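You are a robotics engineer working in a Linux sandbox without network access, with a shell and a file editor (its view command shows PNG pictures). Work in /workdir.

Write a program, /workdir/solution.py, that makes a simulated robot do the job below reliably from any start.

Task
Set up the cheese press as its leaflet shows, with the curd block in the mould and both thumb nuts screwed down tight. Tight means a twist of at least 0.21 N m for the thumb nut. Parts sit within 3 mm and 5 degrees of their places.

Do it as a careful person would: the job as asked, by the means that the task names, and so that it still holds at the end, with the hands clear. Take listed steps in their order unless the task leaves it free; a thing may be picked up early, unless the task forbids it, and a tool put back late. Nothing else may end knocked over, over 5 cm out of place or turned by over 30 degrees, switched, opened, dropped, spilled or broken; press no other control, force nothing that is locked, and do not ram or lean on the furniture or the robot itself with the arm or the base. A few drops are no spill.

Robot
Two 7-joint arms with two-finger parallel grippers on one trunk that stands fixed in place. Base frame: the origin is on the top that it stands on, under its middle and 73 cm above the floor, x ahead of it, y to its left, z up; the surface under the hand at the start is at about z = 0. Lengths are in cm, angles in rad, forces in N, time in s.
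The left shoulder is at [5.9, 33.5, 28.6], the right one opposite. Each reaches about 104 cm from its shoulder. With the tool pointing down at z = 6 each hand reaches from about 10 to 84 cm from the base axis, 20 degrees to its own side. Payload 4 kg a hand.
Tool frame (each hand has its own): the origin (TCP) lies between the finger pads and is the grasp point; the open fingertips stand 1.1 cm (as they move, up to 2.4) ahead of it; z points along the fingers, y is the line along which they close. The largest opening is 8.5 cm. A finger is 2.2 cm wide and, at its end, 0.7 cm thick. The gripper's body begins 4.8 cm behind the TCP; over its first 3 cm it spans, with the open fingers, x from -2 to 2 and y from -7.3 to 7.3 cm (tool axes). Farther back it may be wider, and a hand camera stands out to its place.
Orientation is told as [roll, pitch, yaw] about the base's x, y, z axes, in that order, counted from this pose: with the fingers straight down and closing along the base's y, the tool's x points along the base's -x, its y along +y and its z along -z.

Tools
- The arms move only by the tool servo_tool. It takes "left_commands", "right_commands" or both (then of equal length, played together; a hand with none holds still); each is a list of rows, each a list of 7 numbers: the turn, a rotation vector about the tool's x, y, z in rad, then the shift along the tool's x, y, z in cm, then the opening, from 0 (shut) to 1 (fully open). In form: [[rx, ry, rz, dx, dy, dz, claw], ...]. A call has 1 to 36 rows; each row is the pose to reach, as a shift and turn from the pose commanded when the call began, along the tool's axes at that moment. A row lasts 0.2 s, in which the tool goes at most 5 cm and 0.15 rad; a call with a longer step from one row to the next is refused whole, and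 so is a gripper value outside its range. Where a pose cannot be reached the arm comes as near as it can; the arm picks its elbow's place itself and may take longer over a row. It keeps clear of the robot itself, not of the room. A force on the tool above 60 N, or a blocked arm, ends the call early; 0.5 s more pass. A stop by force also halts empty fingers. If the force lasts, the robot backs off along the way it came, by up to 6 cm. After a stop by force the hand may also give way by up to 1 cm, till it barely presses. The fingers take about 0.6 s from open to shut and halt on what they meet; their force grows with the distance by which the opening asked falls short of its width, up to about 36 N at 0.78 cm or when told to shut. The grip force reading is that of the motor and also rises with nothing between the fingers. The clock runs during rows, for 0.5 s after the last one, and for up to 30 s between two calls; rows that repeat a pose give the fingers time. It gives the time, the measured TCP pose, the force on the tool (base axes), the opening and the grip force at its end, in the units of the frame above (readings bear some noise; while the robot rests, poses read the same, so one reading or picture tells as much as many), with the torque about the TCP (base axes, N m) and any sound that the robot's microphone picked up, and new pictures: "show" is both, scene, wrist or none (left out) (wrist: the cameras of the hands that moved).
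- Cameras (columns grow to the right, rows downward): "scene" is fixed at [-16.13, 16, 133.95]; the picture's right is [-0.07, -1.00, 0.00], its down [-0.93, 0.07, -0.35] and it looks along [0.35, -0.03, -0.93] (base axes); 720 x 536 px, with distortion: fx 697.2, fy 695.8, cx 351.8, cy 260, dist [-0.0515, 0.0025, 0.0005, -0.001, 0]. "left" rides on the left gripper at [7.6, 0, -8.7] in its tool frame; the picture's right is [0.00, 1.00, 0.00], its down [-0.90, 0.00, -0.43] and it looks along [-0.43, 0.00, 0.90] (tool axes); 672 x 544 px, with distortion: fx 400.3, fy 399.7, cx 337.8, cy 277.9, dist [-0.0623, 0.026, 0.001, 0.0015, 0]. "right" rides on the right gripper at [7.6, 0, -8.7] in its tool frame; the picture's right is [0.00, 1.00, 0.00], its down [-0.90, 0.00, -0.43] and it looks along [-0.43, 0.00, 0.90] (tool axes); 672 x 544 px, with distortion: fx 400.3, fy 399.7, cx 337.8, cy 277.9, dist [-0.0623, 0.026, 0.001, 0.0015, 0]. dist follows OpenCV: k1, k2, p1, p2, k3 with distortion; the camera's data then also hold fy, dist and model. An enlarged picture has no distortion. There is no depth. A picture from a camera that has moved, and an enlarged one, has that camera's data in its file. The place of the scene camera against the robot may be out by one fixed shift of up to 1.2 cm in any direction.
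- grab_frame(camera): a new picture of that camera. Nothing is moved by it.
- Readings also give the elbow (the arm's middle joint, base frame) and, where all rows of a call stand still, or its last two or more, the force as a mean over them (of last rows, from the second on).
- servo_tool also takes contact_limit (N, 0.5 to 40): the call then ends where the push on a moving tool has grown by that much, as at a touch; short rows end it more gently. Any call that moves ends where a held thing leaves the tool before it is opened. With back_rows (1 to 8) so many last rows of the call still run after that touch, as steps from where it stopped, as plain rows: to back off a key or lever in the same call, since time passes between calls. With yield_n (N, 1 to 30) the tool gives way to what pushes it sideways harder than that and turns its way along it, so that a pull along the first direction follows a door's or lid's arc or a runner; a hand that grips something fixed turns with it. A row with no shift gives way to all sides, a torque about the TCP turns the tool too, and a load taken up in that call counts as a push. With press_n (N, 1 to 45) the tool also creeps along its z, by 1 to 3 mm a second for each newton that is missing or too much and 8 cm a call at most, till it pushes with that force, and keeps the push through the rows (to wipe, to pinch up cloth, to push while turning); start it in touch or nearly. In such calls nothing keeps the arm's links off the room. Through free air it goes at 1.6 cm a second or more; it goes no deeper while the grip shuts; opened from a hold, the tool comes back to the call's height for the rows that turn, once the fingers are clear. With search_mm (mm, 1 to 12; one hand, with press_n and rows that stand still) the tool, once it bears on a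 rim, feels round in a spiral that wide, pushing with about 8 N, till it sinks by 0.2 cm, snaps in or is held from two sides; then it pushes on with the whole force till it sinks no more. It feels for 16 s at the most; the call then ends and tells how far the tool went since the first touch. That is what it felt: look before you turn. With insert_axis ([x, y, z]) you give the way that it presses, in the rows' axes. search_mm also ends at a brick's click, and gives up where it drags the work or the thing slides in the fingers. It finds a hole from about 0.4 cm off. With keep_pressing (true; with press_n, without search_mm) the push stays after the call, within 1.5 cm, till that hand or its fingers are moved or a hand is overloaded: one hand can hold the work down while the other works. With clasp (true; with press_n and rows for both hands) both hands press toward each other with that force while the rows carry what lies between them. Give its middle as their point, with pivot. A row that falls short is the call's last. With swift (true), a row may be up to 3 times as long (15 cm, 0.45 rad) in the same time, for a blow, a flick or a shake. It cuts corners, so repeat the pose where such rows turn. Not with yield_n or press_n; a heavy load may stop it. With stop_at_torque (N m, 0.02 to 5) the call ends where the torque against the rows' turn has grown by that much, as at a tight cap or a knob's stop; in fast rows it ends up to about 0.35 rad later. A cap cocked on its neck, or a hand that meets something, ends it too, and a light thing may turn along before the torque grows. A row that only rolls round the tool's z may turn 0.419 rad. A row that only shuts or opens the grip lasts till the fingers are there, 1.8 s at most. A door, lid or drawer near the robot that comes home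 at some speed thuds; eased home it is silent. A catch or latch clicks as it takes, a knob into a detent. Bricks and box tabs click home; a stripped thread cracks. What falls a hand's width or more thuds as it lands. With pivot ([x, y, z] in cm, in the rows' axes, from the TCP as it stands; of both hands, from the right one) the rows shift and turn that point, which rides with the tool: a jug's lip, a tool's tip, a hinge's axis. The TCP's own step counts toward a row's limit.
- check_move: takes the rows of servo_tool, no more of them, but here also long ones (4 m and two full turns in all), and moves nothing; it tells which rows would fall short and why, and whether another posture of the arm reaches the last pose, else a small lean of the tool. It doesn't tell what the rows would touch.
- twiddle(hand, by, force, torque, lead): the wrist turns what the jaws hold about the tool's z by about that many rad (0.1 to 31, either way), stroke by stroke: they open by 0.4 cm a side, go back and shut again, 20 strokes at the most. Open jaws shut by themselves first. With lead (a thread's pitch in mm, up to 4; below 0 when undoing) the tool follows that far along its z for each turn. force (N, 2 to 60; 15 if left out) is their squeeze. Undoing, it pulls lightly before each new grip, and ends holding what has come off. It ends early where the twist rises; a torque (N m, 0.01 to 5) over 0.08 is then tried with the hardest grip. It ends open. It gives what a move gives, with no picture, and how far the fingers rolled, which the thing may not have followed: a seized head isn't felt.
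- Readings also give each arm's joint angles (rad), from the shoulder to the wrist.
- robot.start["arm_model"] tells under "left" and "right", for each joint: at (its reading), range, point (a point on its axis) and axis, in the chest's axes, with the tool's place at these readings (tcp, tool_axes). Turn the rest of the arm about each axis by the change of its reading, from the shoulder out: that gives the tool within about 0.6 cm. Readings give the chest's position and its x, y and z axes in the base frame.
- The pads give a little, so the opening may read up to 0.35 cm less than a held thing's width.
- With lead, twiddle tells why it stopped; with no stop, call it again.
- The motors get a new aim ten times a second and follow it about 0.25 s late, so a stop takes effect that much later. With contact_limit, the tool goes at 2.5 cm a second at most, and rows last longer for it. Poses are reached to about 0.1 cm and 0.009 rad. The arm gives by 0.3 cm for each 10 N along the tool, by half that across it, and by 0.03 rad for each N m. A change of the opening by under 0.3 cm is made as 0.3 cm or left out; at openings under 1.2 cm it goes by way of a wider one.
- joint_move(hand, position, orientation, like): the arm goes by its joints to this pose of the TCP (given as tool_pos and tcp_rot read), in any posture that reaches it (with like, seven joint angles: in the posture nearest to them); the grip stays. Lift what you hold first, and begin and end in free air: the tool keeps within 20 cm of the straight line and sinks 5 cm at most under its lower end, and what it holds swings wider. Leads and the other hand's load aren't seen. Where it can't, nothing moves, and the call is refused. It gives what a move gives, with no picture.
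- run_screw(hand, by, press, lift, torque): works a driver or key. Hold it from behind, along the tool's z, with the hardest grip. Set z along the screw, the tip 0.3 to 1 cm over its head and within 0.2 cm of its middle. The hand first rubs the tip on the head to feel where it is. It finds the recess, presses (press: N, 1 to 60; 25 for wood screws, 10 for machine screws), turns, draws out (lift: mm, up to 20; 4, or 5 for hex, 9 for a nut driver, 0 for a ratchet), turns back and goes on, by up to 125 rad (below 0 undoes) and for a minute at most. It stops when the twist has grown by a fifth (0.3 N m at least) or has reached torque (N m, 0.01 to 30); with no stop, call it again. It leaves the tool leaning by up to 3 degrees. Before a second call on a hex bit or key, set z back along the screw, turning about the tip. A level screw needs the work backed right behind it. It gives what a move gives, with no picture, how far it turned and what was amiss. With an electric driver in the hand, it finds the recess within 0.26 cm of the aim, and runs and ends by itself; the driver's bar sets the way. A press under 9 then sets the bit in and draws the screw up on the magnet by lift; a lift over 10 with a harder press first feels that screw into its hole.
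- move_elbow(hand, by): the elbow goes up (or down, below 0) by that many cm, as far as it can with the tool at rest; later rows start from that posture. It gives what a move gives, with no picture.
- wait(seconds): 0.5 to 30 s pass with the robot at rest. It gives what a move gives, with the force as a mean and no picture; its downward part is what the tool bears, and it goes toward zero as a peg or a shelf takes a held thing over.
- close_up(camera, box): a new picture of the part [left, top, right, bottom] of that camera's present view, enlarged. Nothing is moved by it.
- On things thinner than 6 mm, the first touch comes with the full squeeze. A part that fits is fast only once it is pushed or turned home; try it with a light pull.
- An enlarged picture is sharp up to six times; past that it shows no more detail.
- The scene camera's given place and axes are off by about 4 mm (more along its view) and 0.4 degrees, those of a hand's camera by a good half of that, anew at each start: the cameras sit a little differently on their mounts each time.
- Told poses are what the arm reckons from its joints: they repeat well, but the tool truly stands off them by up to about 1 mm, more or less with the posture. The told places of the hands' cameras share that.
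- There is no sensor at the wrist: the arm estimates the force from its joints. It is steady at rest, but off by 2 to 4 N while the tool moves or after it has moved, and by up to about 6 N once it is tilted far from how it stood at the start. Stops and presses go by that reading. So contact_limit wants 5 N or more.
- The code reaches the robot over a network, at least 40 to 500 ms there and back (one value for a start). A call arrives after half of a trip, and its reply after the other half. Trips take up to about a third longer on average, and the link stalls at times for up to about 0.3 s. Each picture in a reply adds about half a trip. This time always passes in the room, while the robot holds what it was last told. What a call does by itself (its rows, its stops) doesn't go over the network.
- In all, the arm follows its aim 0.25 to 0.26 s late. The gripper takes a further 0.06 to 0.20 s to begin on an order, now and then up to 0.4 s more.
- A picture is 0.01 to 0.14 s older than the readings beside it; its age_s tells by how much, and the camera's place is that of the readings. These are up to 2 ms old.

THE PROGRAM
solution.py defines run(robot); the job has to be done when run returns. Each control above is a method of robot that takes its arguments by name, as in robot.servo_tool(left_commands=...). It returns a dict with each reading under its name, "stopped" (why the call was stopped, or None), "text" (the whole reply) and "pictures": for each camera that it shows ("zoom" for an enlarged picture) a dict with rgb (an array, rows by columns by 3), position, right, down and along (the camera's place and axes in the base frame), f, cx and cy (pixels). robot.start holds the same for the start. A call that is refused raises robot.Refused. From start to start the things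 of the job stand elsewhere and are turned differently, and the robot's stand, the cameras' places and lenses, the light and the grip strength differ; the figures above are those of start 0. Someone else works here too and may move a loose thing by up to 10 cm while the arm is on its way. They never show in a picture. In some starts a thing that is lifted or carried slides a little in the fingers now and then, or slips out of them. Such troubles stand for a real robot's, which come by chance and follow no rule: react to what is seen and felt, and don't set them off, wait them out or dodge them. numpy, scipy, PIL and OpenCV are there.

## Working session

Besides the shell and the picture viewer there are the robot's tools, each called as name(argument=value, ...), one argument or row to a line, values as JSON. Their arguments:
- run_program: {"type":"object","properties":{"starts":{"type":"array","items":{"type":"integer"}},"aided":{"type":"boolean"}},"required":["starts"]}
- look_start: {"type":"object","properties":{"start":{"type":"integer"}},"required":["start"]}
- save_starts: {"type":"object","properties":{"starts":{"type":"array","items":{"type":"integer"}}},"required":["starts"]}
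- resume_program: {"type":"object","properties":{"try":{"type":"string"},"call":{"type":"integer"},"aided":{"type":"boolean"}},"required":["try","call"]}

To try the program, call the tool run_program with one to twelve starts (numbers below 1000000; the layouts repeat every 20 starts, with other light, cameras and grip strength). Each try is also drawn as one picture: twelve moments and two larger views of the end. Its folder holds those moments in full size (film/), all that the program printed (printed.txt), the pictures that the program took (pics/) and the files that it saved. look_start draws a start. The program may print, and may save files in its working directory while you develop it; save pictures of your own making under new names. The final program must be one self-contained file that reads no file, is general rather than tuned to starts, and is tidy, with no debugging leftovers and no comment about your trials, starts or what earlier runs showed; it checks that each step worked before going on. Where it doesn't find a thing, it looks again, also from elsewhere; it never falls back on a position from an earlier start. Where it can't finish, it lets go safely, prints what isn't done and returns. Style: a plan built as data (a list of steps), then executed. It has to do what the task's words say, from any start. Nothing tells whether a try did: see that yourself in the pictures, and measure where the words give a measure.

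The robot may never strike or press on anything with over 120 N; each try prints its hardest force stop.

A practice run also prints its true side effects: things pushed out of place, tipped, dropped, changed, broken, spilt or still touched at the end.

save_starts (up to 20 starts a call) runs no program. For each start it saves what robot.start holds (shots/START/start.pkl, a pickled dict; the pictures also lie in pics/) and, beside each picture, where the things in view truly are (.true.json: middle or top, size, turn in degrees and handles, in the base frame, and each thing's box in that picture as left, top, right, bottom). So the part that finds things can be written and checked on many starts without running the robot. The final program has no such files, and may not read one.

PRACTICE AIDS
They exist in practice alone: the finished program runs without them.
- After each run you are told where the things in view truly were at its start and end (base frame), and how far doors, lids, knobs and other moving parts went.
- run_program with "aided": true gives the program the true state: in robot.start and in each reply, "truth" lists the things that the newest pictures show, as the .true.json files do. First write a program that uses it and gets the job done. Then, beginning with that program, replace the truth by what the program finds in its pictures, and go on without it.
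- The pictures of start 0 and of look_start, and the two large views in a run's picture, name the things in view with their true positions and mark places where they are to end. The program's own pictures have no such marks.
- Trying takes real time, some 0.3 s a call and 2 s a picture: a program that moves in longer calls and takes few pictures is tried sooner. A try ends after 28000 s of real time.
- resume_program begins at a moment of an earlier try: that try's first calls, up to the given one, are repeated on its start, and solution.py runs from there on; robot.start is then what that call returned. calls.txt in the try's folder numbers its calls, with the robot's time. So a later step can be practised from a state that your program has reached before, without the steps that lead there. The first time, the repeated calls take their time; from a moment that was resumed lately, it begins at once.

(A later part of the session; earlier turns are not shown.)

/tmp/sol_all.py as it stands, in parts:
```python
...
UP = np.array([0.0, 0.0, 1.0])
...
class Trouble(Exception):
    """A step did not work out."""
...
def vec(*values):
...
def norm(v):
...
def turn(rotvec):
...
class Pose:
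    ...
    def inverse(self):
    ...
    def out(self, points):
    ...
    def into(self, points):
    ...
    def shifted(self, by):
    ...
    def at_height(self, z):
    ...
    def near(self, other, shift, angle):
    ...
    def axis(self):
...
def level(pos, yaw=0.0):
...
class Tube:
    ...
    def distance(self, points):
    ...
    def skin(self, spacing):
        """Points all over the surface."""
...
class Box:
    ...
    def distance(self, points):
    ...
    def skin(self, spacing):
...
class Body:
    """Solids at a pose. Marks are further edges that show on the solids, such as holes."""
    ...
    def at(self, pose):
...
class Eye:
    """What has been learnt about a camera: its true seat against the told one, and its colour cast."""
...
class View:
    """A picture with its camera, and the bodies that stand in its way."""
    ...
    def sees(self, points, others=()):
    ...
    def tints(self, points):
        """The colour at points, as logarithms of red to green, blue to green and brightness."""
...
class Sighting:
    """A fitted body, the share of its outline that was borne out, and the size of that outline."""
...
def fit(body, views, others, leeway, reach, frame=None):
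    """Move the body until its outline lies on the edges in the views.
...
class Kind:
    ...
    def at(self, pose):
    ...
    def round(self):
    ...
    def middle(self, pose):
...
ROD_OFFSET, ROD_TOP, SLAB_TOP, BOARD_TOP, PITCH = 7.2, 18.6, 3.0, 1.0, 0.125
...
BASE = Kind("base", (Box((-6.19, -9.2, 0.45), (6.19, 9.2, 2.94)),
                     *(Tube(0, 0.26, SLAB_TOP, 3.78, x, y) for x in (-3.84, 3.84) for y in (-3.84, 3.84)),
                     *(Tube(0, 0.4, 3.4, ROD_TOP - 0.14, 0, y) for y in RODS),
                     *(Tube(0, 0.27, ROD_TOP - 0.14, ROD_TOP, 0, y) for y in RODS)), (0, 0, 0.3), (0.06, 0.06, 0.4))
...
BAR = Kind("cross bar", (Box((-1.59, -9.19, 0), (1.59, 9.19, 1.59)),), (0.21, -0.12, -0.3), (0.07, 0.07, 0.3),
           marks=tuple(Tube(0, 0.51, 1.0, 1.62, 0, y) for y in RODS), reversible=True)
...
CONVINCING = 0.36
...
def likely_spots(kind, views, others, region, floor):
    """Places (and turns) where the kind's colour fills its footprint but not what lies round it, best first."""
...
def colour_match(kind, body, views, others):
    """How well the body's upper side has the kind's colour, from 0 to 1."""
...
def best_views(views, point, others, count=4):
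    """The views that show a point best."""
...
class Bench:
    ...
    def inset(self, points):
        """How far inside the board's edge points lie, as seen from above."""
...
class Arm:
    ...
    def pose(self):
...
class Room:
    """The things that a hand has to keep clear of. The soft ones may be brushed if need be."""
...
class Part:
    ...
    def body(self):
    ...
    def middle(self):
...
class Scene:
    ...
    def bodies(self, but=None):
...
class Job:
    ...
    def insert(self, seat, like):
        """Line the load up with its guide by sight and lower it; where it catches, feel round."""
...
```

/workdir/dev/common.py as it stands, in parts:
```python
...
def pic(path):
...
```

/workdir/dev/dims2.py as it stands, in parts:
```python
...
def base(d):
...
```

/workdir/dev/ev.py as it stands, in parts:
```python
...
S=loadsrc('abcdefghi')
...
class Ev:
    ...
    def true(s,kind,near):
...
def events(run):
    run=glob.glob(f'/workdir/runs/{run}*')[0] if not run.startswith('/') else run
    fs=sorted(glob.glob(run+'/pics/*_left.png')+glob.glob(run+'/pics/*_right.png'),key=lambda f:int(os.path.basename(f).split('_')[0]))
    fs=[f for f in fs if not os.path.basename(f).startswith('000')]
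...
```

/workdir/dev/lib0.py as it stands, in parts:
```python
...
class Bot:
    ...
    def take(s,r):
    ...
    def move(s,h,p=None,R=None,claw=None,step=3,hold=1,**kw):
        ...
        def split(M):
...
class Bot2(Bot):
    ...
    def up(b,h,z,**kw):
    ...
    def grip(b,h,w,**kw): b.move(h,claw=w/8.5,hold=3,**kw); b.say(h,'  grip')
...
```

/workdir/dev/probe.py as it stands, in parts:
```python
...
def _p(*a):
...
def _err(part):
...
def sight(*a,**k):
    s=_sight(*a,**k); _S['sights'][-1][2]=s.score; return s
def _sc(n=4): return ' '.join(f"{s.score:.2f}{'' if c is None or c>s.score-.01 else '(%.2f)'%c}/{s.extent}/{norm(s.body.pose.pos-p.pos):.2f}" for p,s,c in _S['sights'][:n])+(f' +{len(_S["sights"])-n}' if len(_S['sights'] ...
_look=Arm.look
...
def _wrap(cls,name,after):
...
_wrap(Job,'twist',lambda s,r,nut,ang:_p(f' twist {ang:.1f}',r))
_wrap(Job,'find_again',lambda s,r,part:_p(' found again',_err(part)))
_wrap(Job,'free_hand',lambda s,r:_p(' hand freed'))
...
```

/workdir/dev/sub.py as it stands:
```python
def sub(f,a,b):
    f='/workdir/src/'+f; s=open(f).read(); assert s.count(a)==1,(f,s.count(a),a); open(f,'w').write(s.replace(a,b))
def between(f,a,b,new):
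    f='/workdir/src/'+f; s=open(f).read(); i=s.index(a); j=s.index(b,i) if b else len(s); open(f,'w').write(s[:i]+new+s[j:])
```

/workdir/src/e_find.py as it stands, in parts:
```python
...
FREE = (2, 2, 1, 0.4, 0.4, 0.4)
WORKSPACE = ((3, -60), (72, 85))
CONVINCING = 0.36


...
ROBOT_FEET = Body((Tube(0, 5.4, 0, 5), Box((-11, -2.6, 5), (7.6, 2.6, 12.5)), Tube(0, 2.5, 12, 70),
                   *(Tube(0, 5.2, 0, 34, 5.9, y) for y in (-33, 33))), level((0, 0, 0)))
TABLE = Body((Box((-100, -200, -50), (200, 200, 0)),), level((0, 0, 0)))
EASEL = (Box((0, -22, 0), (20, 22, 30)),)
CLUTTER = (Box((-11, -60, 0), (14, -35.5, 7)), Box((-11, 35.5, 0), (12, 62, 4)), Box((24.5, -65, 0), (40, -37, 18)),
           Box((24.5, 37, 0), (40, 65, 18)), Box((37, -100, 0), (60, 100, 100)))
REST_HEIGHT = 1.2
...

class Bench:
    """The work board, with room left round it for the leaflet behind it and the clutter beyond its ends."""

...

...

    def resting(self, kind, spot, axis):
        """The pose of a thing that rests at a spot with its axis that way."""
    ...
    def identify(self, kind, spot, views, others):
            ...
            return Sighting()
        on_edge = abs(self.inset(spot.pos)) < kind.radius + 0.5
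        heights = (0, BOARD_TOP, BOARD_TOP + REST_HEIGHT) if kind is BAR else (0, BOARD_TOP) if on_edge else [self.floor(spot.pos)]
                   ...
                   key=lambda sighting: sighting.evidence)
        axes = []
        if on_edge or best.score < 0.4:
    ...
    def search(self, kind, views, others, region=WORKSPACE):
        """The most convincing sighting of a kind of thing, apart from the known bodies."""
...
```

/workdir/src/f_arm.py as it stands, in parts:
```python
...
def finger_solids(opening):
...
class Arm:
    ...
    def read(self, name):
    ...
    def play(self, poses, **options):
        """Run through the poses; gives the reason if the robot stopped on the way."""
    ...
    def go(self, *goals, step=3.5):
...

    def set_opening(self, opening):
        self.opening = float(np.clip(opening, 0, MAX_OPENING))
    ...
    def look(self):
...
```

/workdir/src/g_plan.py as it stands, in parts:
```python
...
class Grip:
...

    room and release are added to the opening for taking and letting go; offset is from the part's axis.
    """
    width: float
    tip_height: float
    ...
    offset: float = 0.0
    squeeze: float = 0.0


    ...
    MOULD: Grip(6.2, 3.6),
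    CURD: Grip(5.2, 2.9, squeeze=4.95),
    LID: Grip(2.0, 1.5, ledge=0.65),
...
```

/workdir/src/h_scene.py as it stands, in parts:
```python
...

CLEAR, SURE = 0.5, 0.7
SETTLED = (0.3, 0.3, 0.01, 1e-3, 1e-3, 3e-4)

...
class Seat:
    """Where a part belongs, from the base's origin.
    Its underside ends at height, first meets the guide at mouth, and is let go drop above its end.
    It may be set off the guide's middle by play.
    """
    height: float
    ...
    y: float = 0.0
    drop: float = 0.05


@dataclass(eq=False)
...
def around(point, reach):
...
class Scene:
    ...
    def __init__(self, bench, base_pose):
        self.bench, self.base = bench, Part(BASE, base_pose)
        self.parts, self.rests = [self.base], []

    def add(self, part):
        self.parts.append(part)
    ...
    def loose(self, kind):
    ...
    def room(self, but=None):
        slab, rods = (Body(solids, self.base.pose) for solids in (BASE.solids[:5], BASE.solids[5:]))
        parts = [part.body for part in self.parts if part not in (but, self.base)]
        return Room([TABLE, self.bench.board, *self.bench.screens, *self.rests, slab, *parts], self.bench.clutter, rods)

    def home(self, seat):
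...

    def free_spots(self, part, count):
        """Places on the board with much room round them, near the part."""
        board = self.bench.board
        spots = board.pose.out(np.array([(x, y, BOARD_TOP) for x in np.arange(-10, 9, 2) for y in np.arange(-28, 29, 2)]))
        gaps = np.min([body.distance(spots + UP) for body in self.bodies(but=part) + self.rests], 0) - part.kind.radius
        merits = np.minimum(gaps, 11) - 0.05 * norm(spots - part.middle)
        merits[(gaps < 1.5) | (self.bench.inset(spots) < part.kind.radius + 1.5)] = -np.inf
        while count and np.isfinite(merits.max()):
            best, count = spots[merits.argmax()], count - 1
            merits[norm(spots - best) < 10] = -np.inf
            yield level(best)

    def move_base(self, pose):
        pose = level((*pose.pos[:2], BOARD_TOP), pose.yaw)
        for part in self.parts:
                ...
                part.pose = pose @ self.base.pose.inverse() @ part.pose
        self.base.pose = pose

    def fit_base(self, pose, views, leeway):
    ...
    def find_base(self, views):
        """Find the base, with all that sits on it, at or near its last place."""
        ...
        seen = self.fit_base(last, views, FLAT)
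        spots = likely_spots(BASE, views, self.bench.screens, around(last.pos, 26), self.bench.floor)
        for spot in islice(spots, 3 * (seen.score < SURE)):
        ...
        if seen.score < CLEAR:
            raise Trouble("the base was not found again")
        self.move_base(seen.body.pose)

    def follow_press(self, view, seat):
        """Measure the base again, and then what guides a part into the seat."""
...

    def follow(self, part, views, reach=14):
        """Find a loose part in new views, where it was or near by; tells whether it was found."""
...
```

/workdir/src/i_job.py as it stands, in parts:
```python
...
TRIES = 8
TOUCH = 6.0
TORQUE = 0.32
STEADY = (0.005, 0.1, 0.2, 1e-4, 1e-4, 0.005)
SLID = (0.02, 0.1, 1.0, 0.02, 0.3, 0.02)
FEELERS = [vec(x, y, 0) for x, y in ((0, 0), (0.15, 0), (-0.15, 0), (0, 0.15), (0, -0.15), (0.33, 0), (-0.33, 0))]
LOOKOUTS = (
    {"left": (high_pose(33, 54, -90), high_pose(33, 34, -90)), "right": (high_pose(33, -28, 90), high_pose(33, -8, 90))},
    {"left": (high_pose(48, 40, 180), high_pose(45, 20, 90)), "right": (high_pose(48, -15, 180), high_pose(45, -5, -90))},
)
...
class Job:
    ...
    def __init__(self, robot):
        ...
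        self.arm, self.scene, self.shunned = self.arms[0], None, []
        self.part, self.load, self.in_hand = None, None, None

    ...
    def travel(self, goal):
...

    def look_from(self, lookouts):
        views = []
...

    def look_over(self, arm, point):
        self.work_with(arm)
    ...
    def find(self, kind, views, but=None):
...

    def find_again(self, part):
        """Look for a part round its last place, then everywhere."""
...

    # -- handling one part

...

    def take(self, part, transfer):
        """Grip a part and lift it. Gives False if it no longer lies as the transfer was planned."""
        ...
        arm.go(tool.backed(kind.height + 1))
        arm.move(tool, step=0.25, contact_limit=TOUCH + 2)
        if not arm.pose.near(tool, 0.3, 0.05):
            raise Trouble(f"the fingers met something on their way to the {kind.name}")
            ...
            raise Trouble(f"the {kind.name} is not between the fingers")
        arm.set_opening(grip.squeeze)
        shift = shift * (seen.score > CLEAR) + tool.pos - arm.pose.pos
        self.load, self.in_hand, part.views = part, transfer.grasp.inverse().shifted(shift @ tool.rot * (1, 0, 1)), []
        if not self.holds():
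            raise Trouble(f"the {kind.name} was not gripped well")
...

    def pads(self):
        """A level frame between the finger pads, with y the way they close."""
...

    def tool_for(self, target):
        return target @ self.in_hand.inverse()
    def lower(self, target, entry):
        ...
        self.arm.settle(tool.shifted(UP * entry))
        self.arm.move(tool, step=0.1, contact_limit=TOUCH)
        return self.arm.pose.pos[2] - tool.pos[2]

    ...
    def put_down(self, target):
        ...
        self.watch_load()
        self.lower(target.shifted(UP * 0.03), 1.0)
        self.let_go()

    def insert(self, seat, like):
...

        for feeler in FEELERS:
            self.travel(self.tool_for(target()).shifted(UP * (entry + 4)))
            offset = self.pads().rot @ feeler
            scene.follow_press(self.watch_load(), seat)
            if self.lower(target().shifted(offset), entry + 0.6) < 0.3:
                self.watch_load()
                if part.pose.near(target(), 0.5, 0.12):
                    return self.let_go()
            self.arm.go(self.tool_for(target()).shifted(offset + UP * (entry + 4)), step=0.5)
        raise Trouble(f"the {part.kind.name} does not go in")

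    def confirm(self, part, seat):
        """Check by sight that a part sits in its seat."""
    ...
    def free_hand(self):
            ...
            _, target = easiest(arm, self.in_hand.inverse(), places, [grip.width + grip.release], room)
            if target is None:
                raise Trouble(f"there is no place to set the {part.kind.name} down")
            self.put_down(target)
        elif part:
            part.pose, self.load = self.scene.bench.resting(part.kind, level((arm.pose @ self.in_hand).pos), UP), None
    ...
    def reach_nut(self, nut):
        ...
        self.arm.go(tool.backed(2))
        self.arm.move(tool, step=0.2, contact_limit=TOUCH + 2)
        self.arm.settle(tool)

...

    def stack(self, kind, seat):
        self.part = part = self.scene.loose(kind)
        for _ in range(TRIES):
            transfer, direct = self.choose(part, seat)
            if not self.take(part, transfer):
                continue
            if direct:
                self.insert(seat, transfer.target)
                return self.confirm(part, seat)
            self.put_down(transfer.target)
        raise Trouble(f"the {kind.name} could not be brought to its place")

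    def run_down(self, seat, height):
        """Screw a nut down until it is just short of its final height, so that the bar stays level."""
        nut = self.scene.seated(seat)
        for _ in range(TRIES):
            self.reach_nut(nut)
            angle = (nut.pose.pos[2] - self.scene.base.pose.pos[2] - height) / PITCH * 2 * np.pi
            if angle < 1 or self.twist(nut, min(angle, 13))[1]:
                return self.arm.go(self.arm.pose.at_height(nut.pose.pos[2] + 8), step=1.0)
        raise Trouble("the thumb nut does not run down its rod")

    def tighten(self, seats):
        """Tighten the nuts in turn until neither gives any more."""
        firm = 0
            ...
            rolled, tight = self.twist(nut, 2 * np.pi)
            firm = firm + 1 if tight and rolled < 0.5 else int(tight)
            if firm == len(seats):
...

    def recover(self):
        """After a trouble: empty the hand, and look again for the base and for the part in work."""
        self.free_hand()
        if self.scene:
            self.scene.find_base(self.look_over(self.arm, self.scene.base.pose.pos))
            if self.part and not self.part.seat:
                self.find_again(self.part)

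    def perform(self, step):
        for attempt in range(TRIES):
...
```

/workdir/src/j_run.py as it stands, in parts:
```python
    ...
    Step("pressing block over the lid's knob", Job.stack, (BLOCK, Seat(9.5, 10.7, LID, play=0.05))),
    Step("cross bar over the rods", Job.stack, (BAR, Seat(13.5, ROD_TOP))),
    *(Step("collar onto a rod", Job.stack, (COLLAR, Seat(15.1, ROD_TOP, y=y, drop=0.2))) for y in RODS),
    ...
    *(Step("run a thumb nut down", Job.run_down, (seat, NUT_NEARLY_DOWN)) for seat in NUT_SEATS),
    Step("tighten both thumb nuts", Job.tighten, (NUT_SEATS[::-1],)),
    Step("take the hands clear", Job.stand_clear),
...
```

View /tmp/o.png

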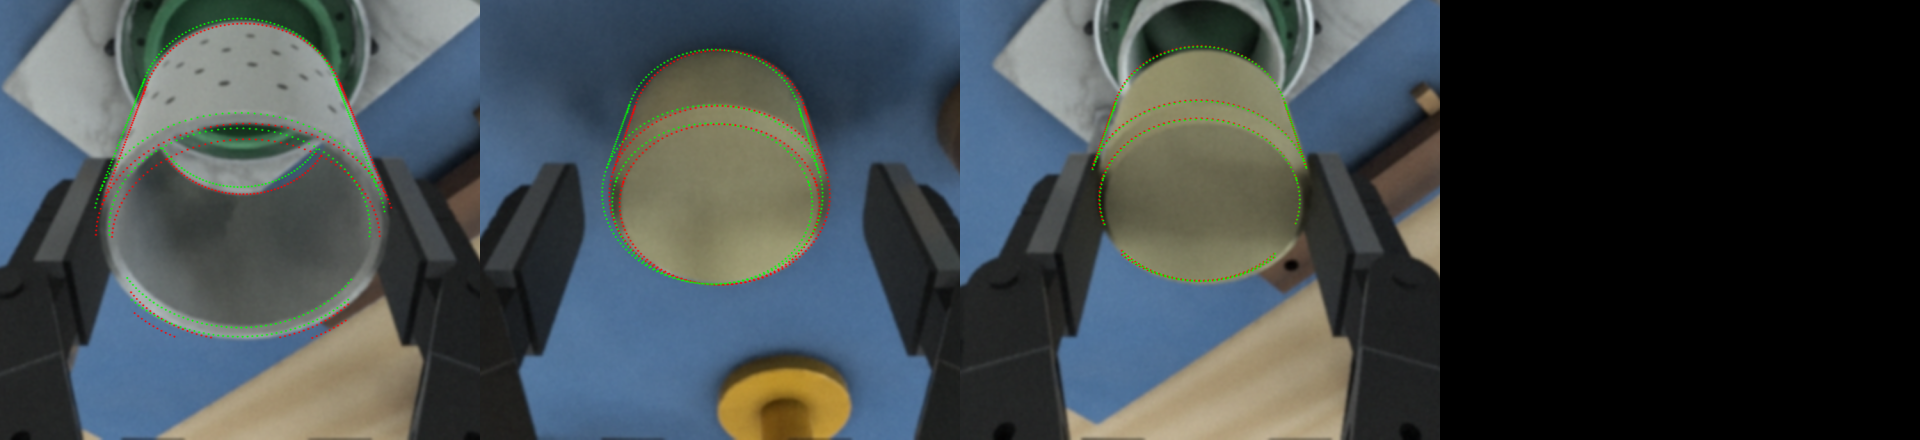

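```bash
cd /workdir && cat > dev/t_slid.py <<'E'
import sys; sys.path.insert(0,'/workdir/dev')
from ev import *
n=0
for run in sorted(r for a in sys.argv[1:] for r in glob.glob(f'/workdir/runs/{a}*')):
  if not os.path.exists(run+'/events.pkl'): continue
  E=events(run); nom=None
  for p,e in zip(E,E[1:]):
    if e.load:
        if not p.load: nom=e.in_hand; n+=1
        k=e.load.kind; pose=e.tool@nom; t=e.true(k,k.middle(pose))
        if not t: continue
        d=(np.array(t['centre'])-k.middle(pose))@e.tool.rot; dt=min(t['tilt'],180-t['tilt'])-np.degrees(min(pose.tilt,np.pi-pose.tilt))
        if np.abs(d).max()>0.22 or abs(dt)>2.5: print(os.path.basename(run),e.call,k.name,d.round(2),round(dt))
print(n,'carries')
E
python dev/t_slid.py 019 020 022 023 024 | head -40; grep -c "left the tool" runs/02[0-4]*/log.txt
```

```text
020_start19 199 collar [-0.26 -0.05 -0.  ] 3
023_start19 72 draining stand [-0.01  0.03  0.47] 1
023_start19 76 draining stand [0.03 0.02 0.52] 1
023_start19 112 curd block [-0.02  0.04  0.55] -1
023_start19 116 curd block [-0.03  0.01  0.52] 0
023_start19 271 collar [-0.01  0.01  0.1 ] -4
023_start19 275 collar [-0.04  0.06  0.07] -4
023_start19 589 collar [-0.06  0.03  0.23] 0
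024_start1 99 draining stand [ 0.33 -0.02  0.31] 1
024_start1 103 draining stand [ 0.37 -0.03  0.27] -1
024_start1 343 collar [ 0.11 -0.09 -0.22] 4
024_start1 348 collar [ 0.12 -0.06 -0.19] 3
024_start11 70 draining stand [-0.14 -0.06 -0.01] 3
024_start11 74 draining stand [-0.13 -0.04 -0.06] -3
024_start19 70 draining stand [-0.13  0.05  0.64] 2
024_start19 74 draining stand [-0.11  0.08  0.65] -2
024_start19 248 collar [ 0.03  0.04 -0.02] 4
120 carries
runs/020_start19/log.txt:2
runs/022_start0/log.txt:0
runs/023_start0/log.txt:0
runs/023_start19/log.txt:2
runs/024_start0/log.txt:0
runs/024_start1/log.txt:4
runs/024_start11/log.txt:0
runs/024_start19/log.txt:1
```

```bash
cd /workdir && cat > dev/t_slid2.py <<'E'
import sys; sys.path.insert(0,'/workdir/dev')
from ev import *
from collections import defaultdict
R=defaultdict(list)
for run in sorted(r for a in sys.argv[1:] for r in glob.glob(f'/workdir/runs/{a}*')):
  if not os.path.exists(run+'/events.pkl'): continue
  E=events(run); nom=None
  for p,e in zip(E,E[1:]):
    if e.load and not (run.endswith('023_start19') and e.call>240):
        if not p.load: nom=e.in_hand
        k=e.load.kind; pose=e.tool@nom; t=e.true(k,k.middle(pose))
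        if not t: continue
        true=k.middle(pose)[2]-t['centre'][2]
        pads=S.level(e.tool.pos,np.arctan2(-e.tool.rot[0,1],e.tool.rot[1,1]))
        oth=e.scene.bodies(but=e.load)
        F=[S.fit(k.at(pose.shifted(-S.UP*s)),[e.view],oth,(0.02,0.05,0.05,1e-4,1e-4,.003),0.1,pads) for s in (0,0.3,0.6,0.9,1.2)]
        R[k.name].append((os.path.basename(run),e.call,true,[(f.score,pose.pos[2]-f.body.pose.pos[2],f.extent) for f in F]))
pickle.dump(R,open('/tmp/slid.pkl','wb'))
E
python dev/t_slid2.py 022 023 024; cat > /tmp/b.py <<'E'
import pickle,numpy as np
R=pickle.load(open('/tmp/slid.pkl','rb'))
for k,L in R.items():
    errs=[];sc=[]
    for run,call,true,F in L:
        i=np.argmax([f[0]-0.08*(j>0) for j,f in enumerate(F)]); errs.append(F[i][1]-true); sc.append(F[i][0])
        if abs(errs[-1])>0.2 or true>0.25 or sc[-1]<0.4: print('  ',run,call,k,round(true,2),'->',round(F[i][1],2),' '.join(f'{a:.2f}/{b:.2f}' for a,b,c in F))
    print(k,len(L),'mean %.2f sd %.2f  score min %.2f med %.2f'%(np.mean(errs),np.std(errs),min(sc),np.median(sc)))
E
python /tmp/b.py
```

```text
whey dish 16 mean 0.05 sd 0.05  score min 0.42 med 0.57
   023_start19 72 draining stand 0.47 -> 0.4 0.33/0.07 0.62/0.40 0.57/0.55 0.39/0.79 0.27/1.13
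   023_start19 76 draining stand 0.52 -> 0.38 0.34/0.05 0.68/0.38 0.68/0.42 0.36/0.77 0.20/1.19
   024_start1 99 draining stand 0.38 -> 0.62 0.19/0.02 0.33/0.26 0.50/0.62 0.29/0.89 0.23/1.19
   024_start1 103 draining stand 0.35 -> 0.59 0.25/0.05 0.31/0.25 0.35/0.59 0.29/0.89 0.19/1.21
   024_start19 70 draining stand 0.64 -> 0.85 0.32/0.07 0.42/0.28 0.43/0.61 0.44/0.85 0.26/1.15
   024_start19 74 draining stand 0.66 -> 0.53 0.26/0.07 0.39/0.30 0.54/0.53 0.39/0.85 0.28/1.16
draining stand 16 mean 0.05 sd 0.12  score min 0.35 med 0.56
   024_start1 136 mould 0.02 -> 0.23 0.37/0.07 0.46/0.23 0.29/0.53 0.18/0.90 0.17/1.21
mould 18 mean 0.10 sd 0.08  score min 0.43 med 0.63
   023_start19 112 curd block 0.55 -> 0.52 0.23/0.00 0.61/0.44 0.74/0.52 0.23/0.90 0.23/1.20
   023_start19 116 curd block 0.52 -> 0.5 0.22/-0.03 0.44/0.40 0.62/0.50 0.17/0.89 0.20/1.22
curd block 16 mean -0.00 sd 0.05  score min 0.50 med 0.69
   023_start19 132 lid 0.07 -> -0.05 0.32/-0.05 0.39/0.30 0.15/0.60 0.18/0.89 0.13/1.19
lid 16 mean 0.01 sd 0.08  score min 0.32 med 0.64
pressing block 22 mean -0.03 sd 0.04  score min 0.53 med 0.66
   024_start1 308 cross bar 0.0 -> 0.59 0.20/0.01 0.48/0.31 0.53/0.59 0.43/0.89 0.07/1.20
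   024_start11 194 cross bar -0.02 -> 0.6 0.06/0.00 0.42/0.31 0.44/0.60 0.43/0.89 0.09/1.20
cross bar 17 mean 0.05 sd 0.21  score min 0.44 med 0.88
   023_start0 255 collar -0.08 -> -0.02 0.34/-0.02 0.03/0.30 0.03/0.60 0.23/0.92 0.14/1.19
   023_start19 191 collar -0.13 -> 0.88 0.05/-0.00 0.20/0.31 0.08/0.59 0.24/0.88 0.15/1.18
   023_start19 195 collar -0.16 -> 0.87 0.03/0.00 0.17/0.31 0.06/0.60 0.24/0.87 0.09/1.18
   023_start19 202 collar -0.11 -> 0.85 0.04/0.00 0.11/0.31 0.03/0.59 0.24/0.85 0.10/1.18
   023_start19 207 collar -0.21 -> 0.86 0.11/0.01 0.15/0.30 0.04/0.61 0.34/0.86 0.16/1.21
   024_start1 323 collar -0.09 -> -0.02 0.19/-0.02 0.15/0.30 0.17/0.60 0.25/0.91 0.15/1.22
   024_start1 328 collar -0.09 -> -0.01 0.31/-0.01 0.15/0.30 0.21/0.59 0.19/0.91 0.00/1.20
   024_start1 343 collar -0.18 -> -0.05 0.39/-0.05 0.09/0.30 0.16/0.60 0.10/0.91 0.14/1.18
   024_start1 348 collar -0.15 -> -0.02 0.31/-0.02 0.11/0.30 0.24/0.59 0.33/0.92 0.00/1.20
collar 40 mean 0.10 sd 0.31  score min 0.19 med 0.62
   023_start0 307 thumb nut -0.01 -> 0.24 0.49/0.06 0.66/0.24 0.12/0.59 0.10/0.91 0.23/1.19
thumb nut 34 mean 0.00 sd 0.06  score min 0.42 med 0.76
```

```bash
cd /workdir && sed -i 's/(0.02,0.05,0.05,1e-4,1e-4,.003),0.1,pads) for s in (0,0.3,0.6,0.9,1.2)/(0.05,0.1,0.15,1e-4,1e-4,.005),0.35,pads) for s in (0,0.5,1.0)/' dev/t_slid2.py && python dev/t_slid2.py 022 023 024; sed -i 's/errs.append(F\[i\]\[1\]-true)/errs.append(F[i][1]*(F[i][1]>0.2)-true)/; s/>0.2 or true/>0.23 or true/' /tmp/b.py; python /tmp/b.py
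```

```text
whey dish 16 mean 0.00 sd 0.07  score min 0.56 med 0.66
   023_start19 72 draining stand 0.47 -> 0.41 0.62/0.41 0.58/0.54 0.39/0.73
   023_start19 76 draining stand 0.52 -> 0.38 0.69/0.38 0.69/0.39 0.51/0.79
   024_start0 68 draining stand -0.03 -> 0.23 0.59/0.23 0.59/0.24 0.35/0.61
   024_start1 99 draining stand 0.38 -> 0.6 0.33/0.23 0.59/0.60 0.55/0.61
   024_start1 103 draining stand 0.35 -> 0.59 0.36/0.15 0.52/0.57 0.52/0.59
   024_start19 70 draining stand 0.64 -> 0.25 0.42/0.25 0.48/0.66 0.48/0.86
   024_start19 74 draining stand 0.66 -> 0.52 0.40/0.25 0.56/0.52 0.44/0.87
draining stand 16 mean 0.01 sd 0.17  score min 0.42 med 0.57
mould 18 mean -0.00 sd 0.05  score min 0.48 med 0.68
   023_start19 112 curd block 0.55 -> 0.5 0.77/0.50 0.79/0.53 0.78/0.55
   023_start19 116 curd block 0.52 -> 0.52 0.63/0.49 0.72/0.52 0.22/1.19
curd block 16 mean -0.02 sd 0.05  score min 0.67 med 0.75
lid 16 mean -0.01 sd 0.06  score min 0.56 med 0.69
pressing block 22 mean 0.00 sd 0.04  score min 0.53 med 0.71
cross bar 17 mean -0.02 sd 0.04  score min 0.84 med 0.90
   024_start1 328 collar -0.09 -> 0.98 0.36/-0.10 0.25/0.47 0.67/0.98
collar 40 mean 0.06 sd 0.17  score min 0.57 med 0.72
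thumb nut 34 mean 0.00 sd 0.04  score min 0.66 med 0.81
```

```bash
cd /workdir && cat dev/lib0.py > solution.py && cat >> solution.py <<'E'
def run(robot):
    b=Bot2(robot); h='left'
    for w in (4.95,4.9,4.85,4.8,4.75,4.7,4.6,4.9,4.85,4.8):
        b.move(h,claw=5.6/8.5,hold=2); f0=b.r[h+'_grasp_force']
        b.move(h,claw=w/8.5,hold=2); o=[(b.r[h+'_grip_width'],b.r[h+'_grasp_force'],b.r['stopped'])]
        for k in range(3):
            b.take(robot.wait(seconds=0.5)); o.append((b.r[h+'_grip_width'],b.r[h+'_grasp_force']))
        print(w,f0,o)
    b.move(h,claw=6.5/8.5,hold=2); p,R=b.pose(h); b.up(h,p[2]+12,show='wrist')
E
sed -n 143,147p runs/024_start1/calls.txt
```

```text
143 327.2 s servo_tool
144 331.9 s servo_tool
145 332.0 s grab_frame
146 334.2 s servo_tool
147 335.7 s servo_tool
```

resume_program(
  try="runs/024_start1",
  call=145,
  aided=true,
)

```text
start 1: the program ran to its end; ended at 395 s after 52 calls; force stops 0; side effects: none; picture: runs/025_start1/film.png
truly, at the start (base frame, cm): whey dish middle [36.2, 45.7, 1.9], turned -80.0 degrees; draining stand middle [22.6, 44.5, 2.2], turned 66.0 degrees; cheese mould middle [47.9, 7.9, 3.8], turned -56.0 degrees; curd block middle [42.4, -2.8, 3.0], turned -170.0 degrees; mould lid middle [36.5, 8.5, 2.4], turned -90.0 degrees; pressing block middle [34.2, -5.6, 3.0], turned 6.0 degrees; cross bar middle [25.5, 24.0, 3.0], turned -90.0 degrees; spacer collar middle [30.2, 35.3, 1.6], turned -77.0 degrees; spacer collar middle [29.5, 3.5, 1.6], turned -90.0 degrees; thumb nut middle [20.9, 3.3, 1.8], turned -40.0 degrees; thumb nut middle [19.5, -7.3, 0.9], turned 107.0 degrees; cheese press base middle [40.5, 24.0, 10.3], turned -90.0 degrees; blue work board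 middle [37.0, 24.0, 1.1], turned -90.0 degrees; cheese press leaflet middle [64.5, 24.0, 13.3], turned -90.0 degrees; teal t-shirt middle [38.8, -21.1, 3.2], its own corners (two of the hem, then the upper outer ends) [[30.9, -21.5, 0.1], [38.1, -20.7, 0.1], [43.7, -30.9, 0.1], [33.3, -13.4, 0.1]], the middle of its top edge [47.2, -23.3, 0.5], 20% lying open; lid middle [66.5, -18.0, 16.7], turned -90.0 degrees
truly, at the end (base frame, cm): whey dish middle [40.5, 23.9, 4.9], turned -126.0 degrees; draining stand middle [40.5, 24.0, 5.6], turned -26.0 degrees; cheese mould middle [40.7, 23.9, 7.7], turned -71.0 degrees; curd block middle [42.4, -2.9, 3.0], turned -169.0 degrees; mould lid middle [36.5, 8.5, 2.4], turned -90.0 degrees; pressing block middle [34.2, -5.6, 3.0], turned 6.0 degrees; cross bar middle [25.5, 24.0, 3.0], turned -90.0 degrees; spacer collar middle [30.2, 35.3, 1.6], turned -77.0 degrees; spacer collar middle [29.5, 3.5, 1.6], turned -90.0 degrees; thumb nut middle [20.9, 3.3, 1.8], turned -40.0 degrees; thumb nut middle [19.5, -7.3, 0.9], turned 107.0 degrees; teal t-shirt middle [38.8, -21.1, 3.2], its own corners (two of the hem, then the upper outer ends) [[30.9, -21.5, 0.1], [38.1, -20.7, 0.1], [43.7, -30.9, 0.1], [33.3, -13.4, 0.1]], the middle of its top edge [47.2, -23.3, 0.5], 20% lying open; lid middle [66.5, -18.0, 16.7], turned -90.0 degrees; cheese press base middle [40.5, 24.0, 10.3], turned -90.0 degrees; glass storage jar middle [66.5, -18.0, 8.2], turned -90.0 degrees; blue work board middle [37.0, 24.0, 1.1], turned -90.0 degrees
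4.95 0.0 [(5.08, 2.9, 'stopped in row 3 (left hand): the held thing left the tool; the commanded pose is now the measured one'), (5.08, 2.6), (5.08, 2.5), (5.08, 2.3)]
4.9 0.0 [(5.04, 4.2, None), (5.04, 3.9), (5.04, 4.2), (5.04, 4.5)]
4.85 0.1 [(5.04, 4.7, None), (5.04, 4.2), (5.04, 4.5), (5.04, 4.7)]
4.8 0.0 [(5.04, 6.1, None), (5.04, 6.1), (5.04, 6.5), (5.04, 6.2)]
4.75 0.0 [(5.0, 6.6, None), (5.0, 6.4), (5.0, 6.3), (5.0, 6.7)]
4.7 0.0 [(5.0, 9.3, None), (5.0, 9.7), (5.0, 9.1), (5.0, 8.9)]
4.6 0.1 [(4.97, 11.4, None), (4.97, 11.7), (4.97, 11.4), (4.97, 11.7)]
4.9 0.1 [(5.08, 3.1, None), (5.08, 2.9), (5.08, 2.6), (5.08, 2.9)]
4.85 0.0 [(5.04, 4.0, None), (5.04, 4.5), (5.04, 3.9), (5.04, 4.0)]
4.8 0.2 [(5.04, 6.4, None), (5.04, 6.3), (5.04, 6.2), (5.04, 6.9)]
```

```bash
cd /workdir && python - <<'E'
import sys; sys.path.insert(0,'/workdir/dev')
from sub import *
sub('g_plan.py','''    room and release are added to the opening for taking and letting go; offset is from the part's axis.
''','''    room and release are added to the opening for taking and letting go; offset is from the part's axis.
    The openings in squeezes are tried in turn until the grip is firm enough.
''')
sub('g_plan.py','    squeeze: float = 0.0\n','    squeezes: tuple = (0,)\n')
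sub('g_plan.py','squeeze=4.95','squeezes=(4.95, 4.9, 4.85, 4.8, 4.75)')
sub('f_arm.py','''    def set_opening(self, opening):''','''    def feel(self, goal, step, limit):
        """Go slowly toward a goal until something is in the way. A single stop may be the force reading's noise."""
        for _ in range(2):
            stopped = self.move(goal, step=step, contact_limit=limit)
            if stopped and "force" not in stopped:
                raise Trouble(f"the {self.side} hand was stopped: {stopped}")
            if not stopped or self.pose.near(goal, 0.15, 1):
                return

    def set_opening(self, opening):''')
sub('i_job.py','''STEADY = (0.005, 0.1, 0.2, 1e-4, 1e-4, 0.005)
SLID = (0.02, 0.1, 1.0, 0.02, 0.3, 0.02)
''','''FIRM = 3.5
HELD = (0.05, 0.1, 0.15, 1e-4, 1e-4, 0.005)
''')
sub('i_job.py','        arm.move(tool, step=0.25, contact_limit=TOUCH + 2)\n','        arm.feel(tool, 0.25, TOUCH + 2)\n')
sub('i_job.py','        self.arm.move(tool, step=0.2, contact_limit=TOUCH + 2)\n','        self.arm.feel(tool, 0.2, TOUCH + 2)\n')
sub('i_job.py','        self.arm.move(tool, step=0.1, contact_limit=TOUCH)\n','        self.arm.feel(tool, 0.1, TOUCH)\n')
sub('i_job.py','        arm.set_opening(grip.squeeze)\n','        self.close_on(grip)\n')
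sub('i_job.py','''    def take(self, part, transfer):''','''    def close_on(self, grip):
        for opening in grip.squeezes:
            self.arm.set_opening(opening)
            if self.arm.read("grasp_force") > FIRM:
                return
            self.arm.set_opening(grip.width + 0.4)

    def take(self, part, transfer):''')
sub('i_job.py','''        self.load, self.in_hand, part.views = part, transfer.grasp.inverse().shifted(shift @ tool.rot * (1, 0, 1)), []
''','''        self.in_hand = transfer.grasp.inverse().shifted(shift @ tool.rot * (1, 0, 1))
        self.load, self.taken_from, part.views = part, start, []
''')
sub('i_job.py','self.part, self.load, self.in_hand = None, None, None','self.part = self.load = self.in_hand = self.taken_from = None')
between('i_job.py','    def pads(','    def tool_for','''    def heading(self):
        """A level frame at the tool, with y the way the fingers close."""
        tool = self.arm.pose
        return level(tool.pos, np.arctan2(-tool.rot[0, 1], tool.rot[1, 1]))

    def watch_load(self):
        """Take a picture and measure in it how far the load has slid down in the hand."""
        part, view, tool = self.load, self.arm.look(), self.arm.pose
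        held, others = tool @ self.in_hand, self.scene.bodies(but=part)
        fits = [fit(part.kind.at(held.shifted(-UP * slide)), [view], others, HELD, 0.35, self.heading()) for slide in (0, 0.5, 1)]
        seen = fits[np.argmax([seen.score for seen in fits] - vec(0, 0.06, 0.12))]
        if not self.holds() or seen.score < CONVINCING:
            raise Trouble(f"the {part.kind.name} has slipped")
        slide = held.pos[2] - seen.body.pose.pos[2]
        part.pose = held.shifted(-UP * slide * (slide > 0.2))
        self.in_hand = tool.inverse() @ part.pose
        return view

''')
between('i_job.py','        for feeler in FEELERS:','    def confirm(','''        for feeler in FEELERS:
            over = self.tool_for(target()).shifted(UP * (entry + 4))
            self.travel(min((over.shifted(side * over.rot[:, 1]) for side in (seat.aside, -seat.aside)), key=self.arm.strain))
            scene.follow_press(self.watch_load(), seat)
            aim = target().shifted(self.heading().rot @ feeler)
            if self.lower(aim, entry + 1) < min(entry / 2, 0.5):
                return self.let_go()
            self.arm.go(self.tool_for(aim).shifted(UP * (entry + 4)), step=0.5)
        raise Trouble(f"the {part.kind.name} does not go in")

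''')
sub('h_scene.py','''    It may be set off the guide's middle by play.
''','''    It may be set off the guide's middle by play. A part that would hide the press is held aside for the look.
''')
sub('h_scene.py','    drop: float = 0.05\n','    drop: float = 0.05\n    aside: float = 0.0\n')
sub('j_run.py','(BAR, Seat(13.5, ROD_TOP))','(BAR, Seat(13.5, ROD_TOP, aside=5))')
sub('i_job.py','        self.lower(target.shifted(UP * 0.03), 1.0)\n','        self.lower(target.shifted(UP * 0.03), 1.3)\n')
sub('i_job.py','''            if target is None:
                raise Trouble(f"there is no place to set the {part.kind.name} down")
            self.put_down(target)
''','''            self.put_down(target or self.taken_from)
''')
between('h_scene.py','    def free_spots(','    def move_base','''    def free_spots(self, part, count):
        """Places on the board with much room round them, near the part."""
        board = self.bench.board
        spots = board.pose.out(np.array([(x, y, BOARD_TOP) for x in np.arange(-12, 9, 2) for y in np.arange(-28, 29, 2)]))
        covered = spots[:, None] + part.kind.at(level((0, 0, 0), board.pose.yaw)).skin(part.kind.radius / 4)
        gaps = np.min([body.distance(covered).min(1) for body in self.bodies(but=part) + self.rests], 0)
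        merits = np.minimum(gaps, 11) - 0.05 * norm(spots - part.middle)
        merits[(gaps < 1.5) | (self.bench.inset(covered).min(1) < 1.5)] = -np.inf
        while count and np.isfinite(merits.max()):
            best, count = spots[merits.argmax()], count - 1
            merits[norm(spots - best) < 10] = -np.inf
            yield level(best, board.pose.yaw)

''')
E
cat > dev/sv.py <<'E'
import sys; sys.path.insert(0,'/workdir/dev')
from ev import *
def survey_views(run):
    """views of the survey with the calibrated eyes; scene at the first take"""
    E=events(run); first=[e for e in E if e.by!='look_over' and e.by!='look_from'][0]
    run=os.path.dirname(os.path.dirname(first.file))
    eyes={}
    for e in E:
        if e.call>=first.call and e.side not in eyes: eyes[e.side]=S.Eye(S.Pose(*e.seat),e.cast)
    fs=sorted(glob.glob(run+'/pics/*_left.png')+glob.glob(run+'/pics/*_right.png'),key=lambda f:int(os.path.basename(f).split('_')[0]))
    fs=[f for f in fs if not os.path.basename(f).startswith('000')]; fs=fs[:fs.index(first.file)]
    mount=S.Pose(S.vec(7.6,0,-8.7),S.Rotation.from_matrix(np.array([[0,1,0],[-.9,0,-.43],[-.43,0,.9]]).T).as_matrix())
    V=[]
    for f in fs:
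        v=S.View(pic(f),eyes.get(f.split('_')[-1][:-4],S.Eye()),[]); v.screens=[S.Body(S.finger_solids(8.5),v.told@mount.inverse())]; V.append(v)
    return V,first
E
cat > /tmp/a.py <<'E'
from sv import *
V,e=survey_views('/workdir/runs/024_start11')
sc=e.scene; oth=[*sc.bench.screens,sc.base.body]
print(len(V),sc.loose(S.BAR).pose.pos,np.degrees(sc.loose(S.BAR).pose.yaw))
for spot in S.islice(S.likely_spots(S.BAR,V,oth,S.WORKSPACE,sc.bench.floor),2):
    print('spot',spot.pos.round(1),np.degrees(spot.yaw))
    B=S.best_views(V,spot.pos,oth)
    for z in (0,1,2.2):
        for reach in (.5,1.1):
            s=S.fit(S.BAR.at(spot.at_height(z)),B,oth,S.FLAT,reach); print(z,reach,round(s.score,2),s.extent,s.body.pose.pos.round(2),round(np.degrees(s.body.pose.yaw),1),round(S.colour_match(S.BAR,s.body,B,oth),2))
b=S.BAR.at(S.level((20.5,14,2.2))); P=b.skin(1); P=P[P[:,2]>3.7]
for v in B: print(np.median(v.tints(P[v.sees(P,oth)]),0).round(2))
s=S.fit(b,B,oth,S.FLAT,.3); print(s.score)
E
PYTHONPATH=dev python /tmp/a.py
```

```text
Traceback (most recent call last):
  File "/tmp/a.py", line 1, in <module>
    from sv import *
  File "/workdir/dev/sv.py", line 2, in <module>
    from ev import *
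  File "/workdir/dev/ev.py", line 2, in <module>
    from common import *
  File "/workdir/dev/common.py", line 1, in <module>
    import sys,json,glob,os,pickle,numpy as np,cv2
ModuleNotFoundError: No module named 'cv2'
```

```bash
cd /workdir && echo $PYTHONPATH; sed -i '1i import sys; sys.path.insert(0,"/workdir/dev")' /tmp/a.py && python /tmp/a.py
```

```text
10 [20.17254842 13.87275664  1.0023757 ] -0.037326553626103307
spot [19.8 13.6  2.6] 5.0
0 0.5 0.27 708 [19.95 13.89  0.  ] 3.2 0.56
0 1.1 0.49 723 [19.74 13.87  0.  ] -0.0 0.59
1 0.5 0.56 744 [20.17 13.87  1.  ] -0.0 0.55
1 1.1 0.57 744 [20.17 13.87  1.  ] -0.0 0.55
2.2 0.5 0.28 749 [19.96 13.84  2.2 ] 5.3 0.4
2.2 1.1 0.43 760 [20.44 13.87  2.2 ] 1.9 0.48
spot [19.8 24.   2.6] 5.0
0 0.5 0.19 544 [19.57 23.98  0.  ] 5.8 0.36
0 1.1 0.19 546 [19.48 23.88 -0.  ] 3.8 0.36
1 0.5 0.26 560 [20.17 24.08  1.  ] -0.1 0.34
1 1.1 0.28 565 [20.15 23.71  1.  ] 0.1 0.35
2.2 0.5 0.19 566 [19.77 23.75  2.2 ] 6.5 0.28
2.2 1.1 0.19 567 [19.76 23.78  2.2 ] 6.8 0.28
[ 0.21 -0.12 -0.25]
[ 0.19 -0.11 -0.19]
[ 0.2  -0.12 -0.18]
[ 0.22 -0.13 -0.26]
0.9449738
```

```bash
cd /workdir && python - <<'E'
import sys; sys.path.insert(0,'/workdir/dev')
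from sub import *
sub('e_find.py','CONVINCING = 0.36\n','CONVINCING, CLEAR, SURE = 0.36, 0.5, 0.7\n')
sub('h_scene.py','CLEAR, SURE = 0.5, 0.7\n','')
between('e_find.py','class Bench:','    def resting','''def inset(body, points):
    """How far inside the edge of a board or slab points lie, as seen from above."""
    return np.min(body.solids[0].high[:2] - np.abs(body.pose.into(points)[..., :2]), -1)


class Bench:
    """The work board, with room left round it for the leaflet behind it and the clutter beyond its ends."""

    def __init__(self, board):
        self.board, self.slab = board, None
        self.easel = Body(EASEL, board.pose @ Pose(vec(17.7, 0, 0), turn(vec(0, 0.42, 0))))
        self.clutter = Body(CLUTTER, board.pose)
        self.screens = [self.easel, ROBOT_FEET]

    def floor(self, points):
        """The height of the table, the board or the slab of the base under points."""
        height = BOARD_TOP * (inset(self.board, points) > 0)
        return height + SLAB_TOP * (inset(self.slab, points) > 0.3) if self.slab else height

''')
between('e_find.py','        on_edge = abs(','        axes = []','''        on_edge = abs(inset(self.board, spot.pos)) < kind.radius + 0.5
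        heights = (0, BOARD_TOP) if on_edge or kind is BAR else (self.floor(spot.pos),)
        heights += (BOARD_TOP + REST_HEIGHT,) * (kind is BAR)
        best = Sighting(kind.at(spot))
        for _ in range(2):
            if best.score < SURE:
                best = max((sight(kind, best.body.pose.at_height(z), views, others, reach=reach)
                            for z in heights for reach in (0.5, 1.1)), key=lambda sighting: sighting.evidence)
''')
sub('h_scene.py','self.bench.inset(covered)','inset(board, covered)')
sub('h_scene.py','''        self.parts, self.rests = [self.base], []
''','''        self.parts, self.rests = [self.base], []
        self.move_base(base_pose)
''')
sub('h_scene.py','''        self.base.pose = pose
''','''        self.base.pose, self.bench.slab = pose, Body(BASE.solids[:5], pose)
''')
sub('h_scene.py','''        slab, rods = (Body(solids, self.base.pose) for solids in (BASE.solids[:5], BASE.solids[5:]))
        parts = [part.body for part in self.parts if part not in (but, self.base)]
        return Room([TABLE, self.bench.board, *self.bench.screens, *self.rests, slab, *parts], self.bench.clutter, rods)
''','''        bench, parts = self.bench, [part.body for part in self.parts if part not in (but, self.base)]
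        return Room([TABLE, bench.board, bench.slab, *bench.screens, *self.rests, *parts], bench.clutter,
                    Body(BASE.solids[5:], self.base.pose))
''')
sub('h_scene.py','around(last.pos, 26), self.bench.floor)','around(last.pos, 26), lambda points: BOARD_TOP)')
sub('h_scene.py','''    def follow(self, part, views''','''    def follow_on_press(self, part, seat, views):
        """Look for a part in its seat, or caught on its way there; tells whether it was found."""
        kind, home, others = part.kind, self.home(seat), self.bodies(but=part)
        seated = sight(kind, home, views, others, SETTLED, 0.3)
        caught = max((sight(kind, home.shifted(UP * rise), views, others, FREE)
                      for rise in np.arange(0.4, seat.mouth - seat.height + 1, 0.6)), key=lambda seen: seen.score)
        if seated.score > max(CLEAR, caught.score - 0.1) and seated.body.pose.near(home, 0.35, 0.1):
            part.pose, part.seat = seated.body.pose, seat
        elif caught.score > CLEAR:
            part.pose, part.views = caught.body.pose, views
        return max(seated.score, caught.score) > CLEAR

    def follow(self, part, views''')
between('i_job.py','    def find_again(','    # -- handling one part','''    def find_again(self, part, seat):
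        """Look for a part on the press, then round its last place, then everywhere."""
        scene = self.scene
        if scene.follow_on_press(part, seat, scene.base.views):
            return
        arm = min(self.arms, key=lambda arm: abs(norm(part.middle - arm.shoulder) - 48) - 8 * (arm is self.arm))
        views = scene.base.views + self.look_over(arm, part.middle)
        if not scene.follow(part, views, reach=22):
            views += self.look_from(LOOKOUTS[0])
            part.pose, part.views = self.find(part.kind, views, but=part), views

''')
sub('h_scene.py','''            raise Trouble("the base was not found again")
        self.move_base(seen.body.pose)
''','''            raise Trouble("the base was not found again")
        self.move_base(seen.body.pose)
        self.base.views = views
''')
between('i_job.py','    def stack(','    def run_down','''    def stack(self, kind, seat):
        """Bring a part into its seat, by way of a free spot where one grasp cannot do it."""
        if self.part:
            self.find_again(self.part, seat)
        self.part = part = self.part or self.scene.loose(kind)
        for _ in range(TRIES):
            if part.seat:
                self.part = None
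                return
            transfer, direct = self.choose(part, seat)
            if not self.take(part, transfer):
                continue
            if direct:
                self.insert(seat, transfer.target)
                self.confirm(part, seat)
            else:
                self.put_down(transfer.target)
        raise Trouble(f"the {kind.name} could not be brought to its place")

''')
between('i_job.py','    def recover(','    def perform','''    def recover(self):
        """After a trouble: empty the hand, and look again for the base."""
        self.free_hand()
        if self.scene:
            self.scene.find_base(self.look_over(self.arm, self.scene.base.pose.pos))

''')
sub('i_job.py','''    def tighten(self, seats):
        """Tighten the nuts in turn until neither gives any more."""''','''    def tighten(self, seats, height):
        """Tighten the nuts in turn until neither gives any more, at the height or below it."""''')
sub('i_job.py','''            firm = firm + 1 if tight''','''            if tight and nut.pose.pos[2] - self.scene.base.pose.pos[2] > height:
                raise Trouble("a thumb nut binds before it is down")
            firm = firm + 1 if tight''')
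sub('j_run.py','(NUT_SEATS[::-1],))','(NUT_SEATS[::-1], NUT_NEARLY_DOWN + 0.2))')
s=open('/workdir/dev/probe.py').read()
s=s.replace("_wrap(Job,'find_again',lambda s,r,part:","_wrap(Job,'find_again',lambda s,r,part,seat:")
s=s.replace("_S['sights'][:n])+","_S['sights'][:n])+")
s+="_wrap(Scene,'follow_on_press',lambda s,r,part,*a:_p(' on press',r,bool(part.seat),_err(part),_sc(3)))\n"
open('/workdir/dev/probe.py','w').write(s)
E
./build.sh; sed -i 's/E=events(.023_start19.)/E=events("\/workdir\/runs\/024_start19")/' dev/t_tip.py; nohup python dev/t_tip.py NUT BLOCK LID CURD MOULD STAND DISH > /tmp/tip.txt 2>&1 &
cat > dev/rep.py <<'E'
"""short report per run: troubles, retries, worst errors"""
import sys,glob,re,os
for run in sorted((r for a in sys.argv[1:] for r in glob.glob(f'/workdir/runs/{a}*')),key=lambda r:(r.split('/')[-1][:3],int(r.split('start')[-1]))):
    if not os.path.exists(run+'/log.txt'): continue
    L=open(run+'/log.txt').read().split('\n'); out=[]; cur=''
    for l in L:
        n=l[1:].split(' ')[0]
        if 'CHOOSE' in l:
            cur=l.split('CHOOSE ')[1].split(' ')[0]
            if 'RELAY' in l: out.append(f'{n}:relay-{cur}')
        if 'TROUBLE' in l: out.append(f"{n}:!{cur}:"+re.sub(r' [\d.]+(\([\d.]+\))?/.*','',l.split('TROUBLE in ')[1]).replace('the ','').replace('stopped in row','')[:70])
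        m=re.search(r'lower left ([-\d.]+)',l)
        if m and float(m[1])>0.3: out.append(f'{n}:blocked-{cur}({m[1]})')
        if 'take False' in l: out.append(f'{n}:replan-{cur}')
        if 'REACH' in l: out.append(f'{n}:REACH')
        if 'SOUND' in l: out.append(f'{n}:'+l.split('SOUND')[1][:50])
        if 'STOP' in l and 'asked' not in l and 'left the tool' not in l: out.append(f'{n}:'+l.split('STOP')[1][:80])
        if 'follow False' in l: out.append(f'{n}:lost-'+l.split('False ')[1].split(' at')[0])
    tw=[re.search(r'\(([\d.]+), (\w+)',l).groups() for l in L if ' twist ' in l and 'STOP' not in l and 'TROUBLE' not in l]
    print(os.path.basename(run),L[-2].split(']')[0][1:],'|',' '.join(out),'| tw',' '.join(f'{float(a):.1f}{"T"*(b=="True")}' for a,b in tw[-5:]))
E
python dev/rep.py 024
```

```text
1608 solution.py
024_start0 389 t1244 | 137:replan-pressing 137:relay-pressing | tw 13.0 8.7 6.1T 3.1T 0.0T
024_start1 511 t1424 | 45:!whey:take left hand was stopped:  4 (left hand): held thing left tool; comm 121:blocked-mould(0.36) 128:blocked-mould(0.33) 146:!curd:take curd block was not gripped well 263:!cross:follow_press base is not where it was 270:blocked-cross(0.39) | tw 8.7 6.3 4.9T 0.5T 0.0T
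024_start11 194 t468 | 68:REACH 155:lost-cross bar 155:!cross:take cross bar is not where it was  194:!cross:follow_press base is not where it was 194:!cross:free_hand there is no place to set cross bar down  194:!cross:free_hand there is no place to set cross bar down  194:!cross:free_hand there is no place to set cross bar down  194:!cross:free_hand there is no place to set cross bar down  194:!cross:free_hand there is no place to set cross bar down  194:!cross:free_hand there is no place to set cross bar down  194:!cross:free_hand there is no place to set cross bar down  | tw 
024_start19 390 t1208 | 165:relay-pressing 172:replan-pressing 245:blocked-collar(3.06) 251:blocked-collar(3.08) 258:blocked-collar(3.22) | tw 13.0 8.7 6.3 2.6T 0.0T
```

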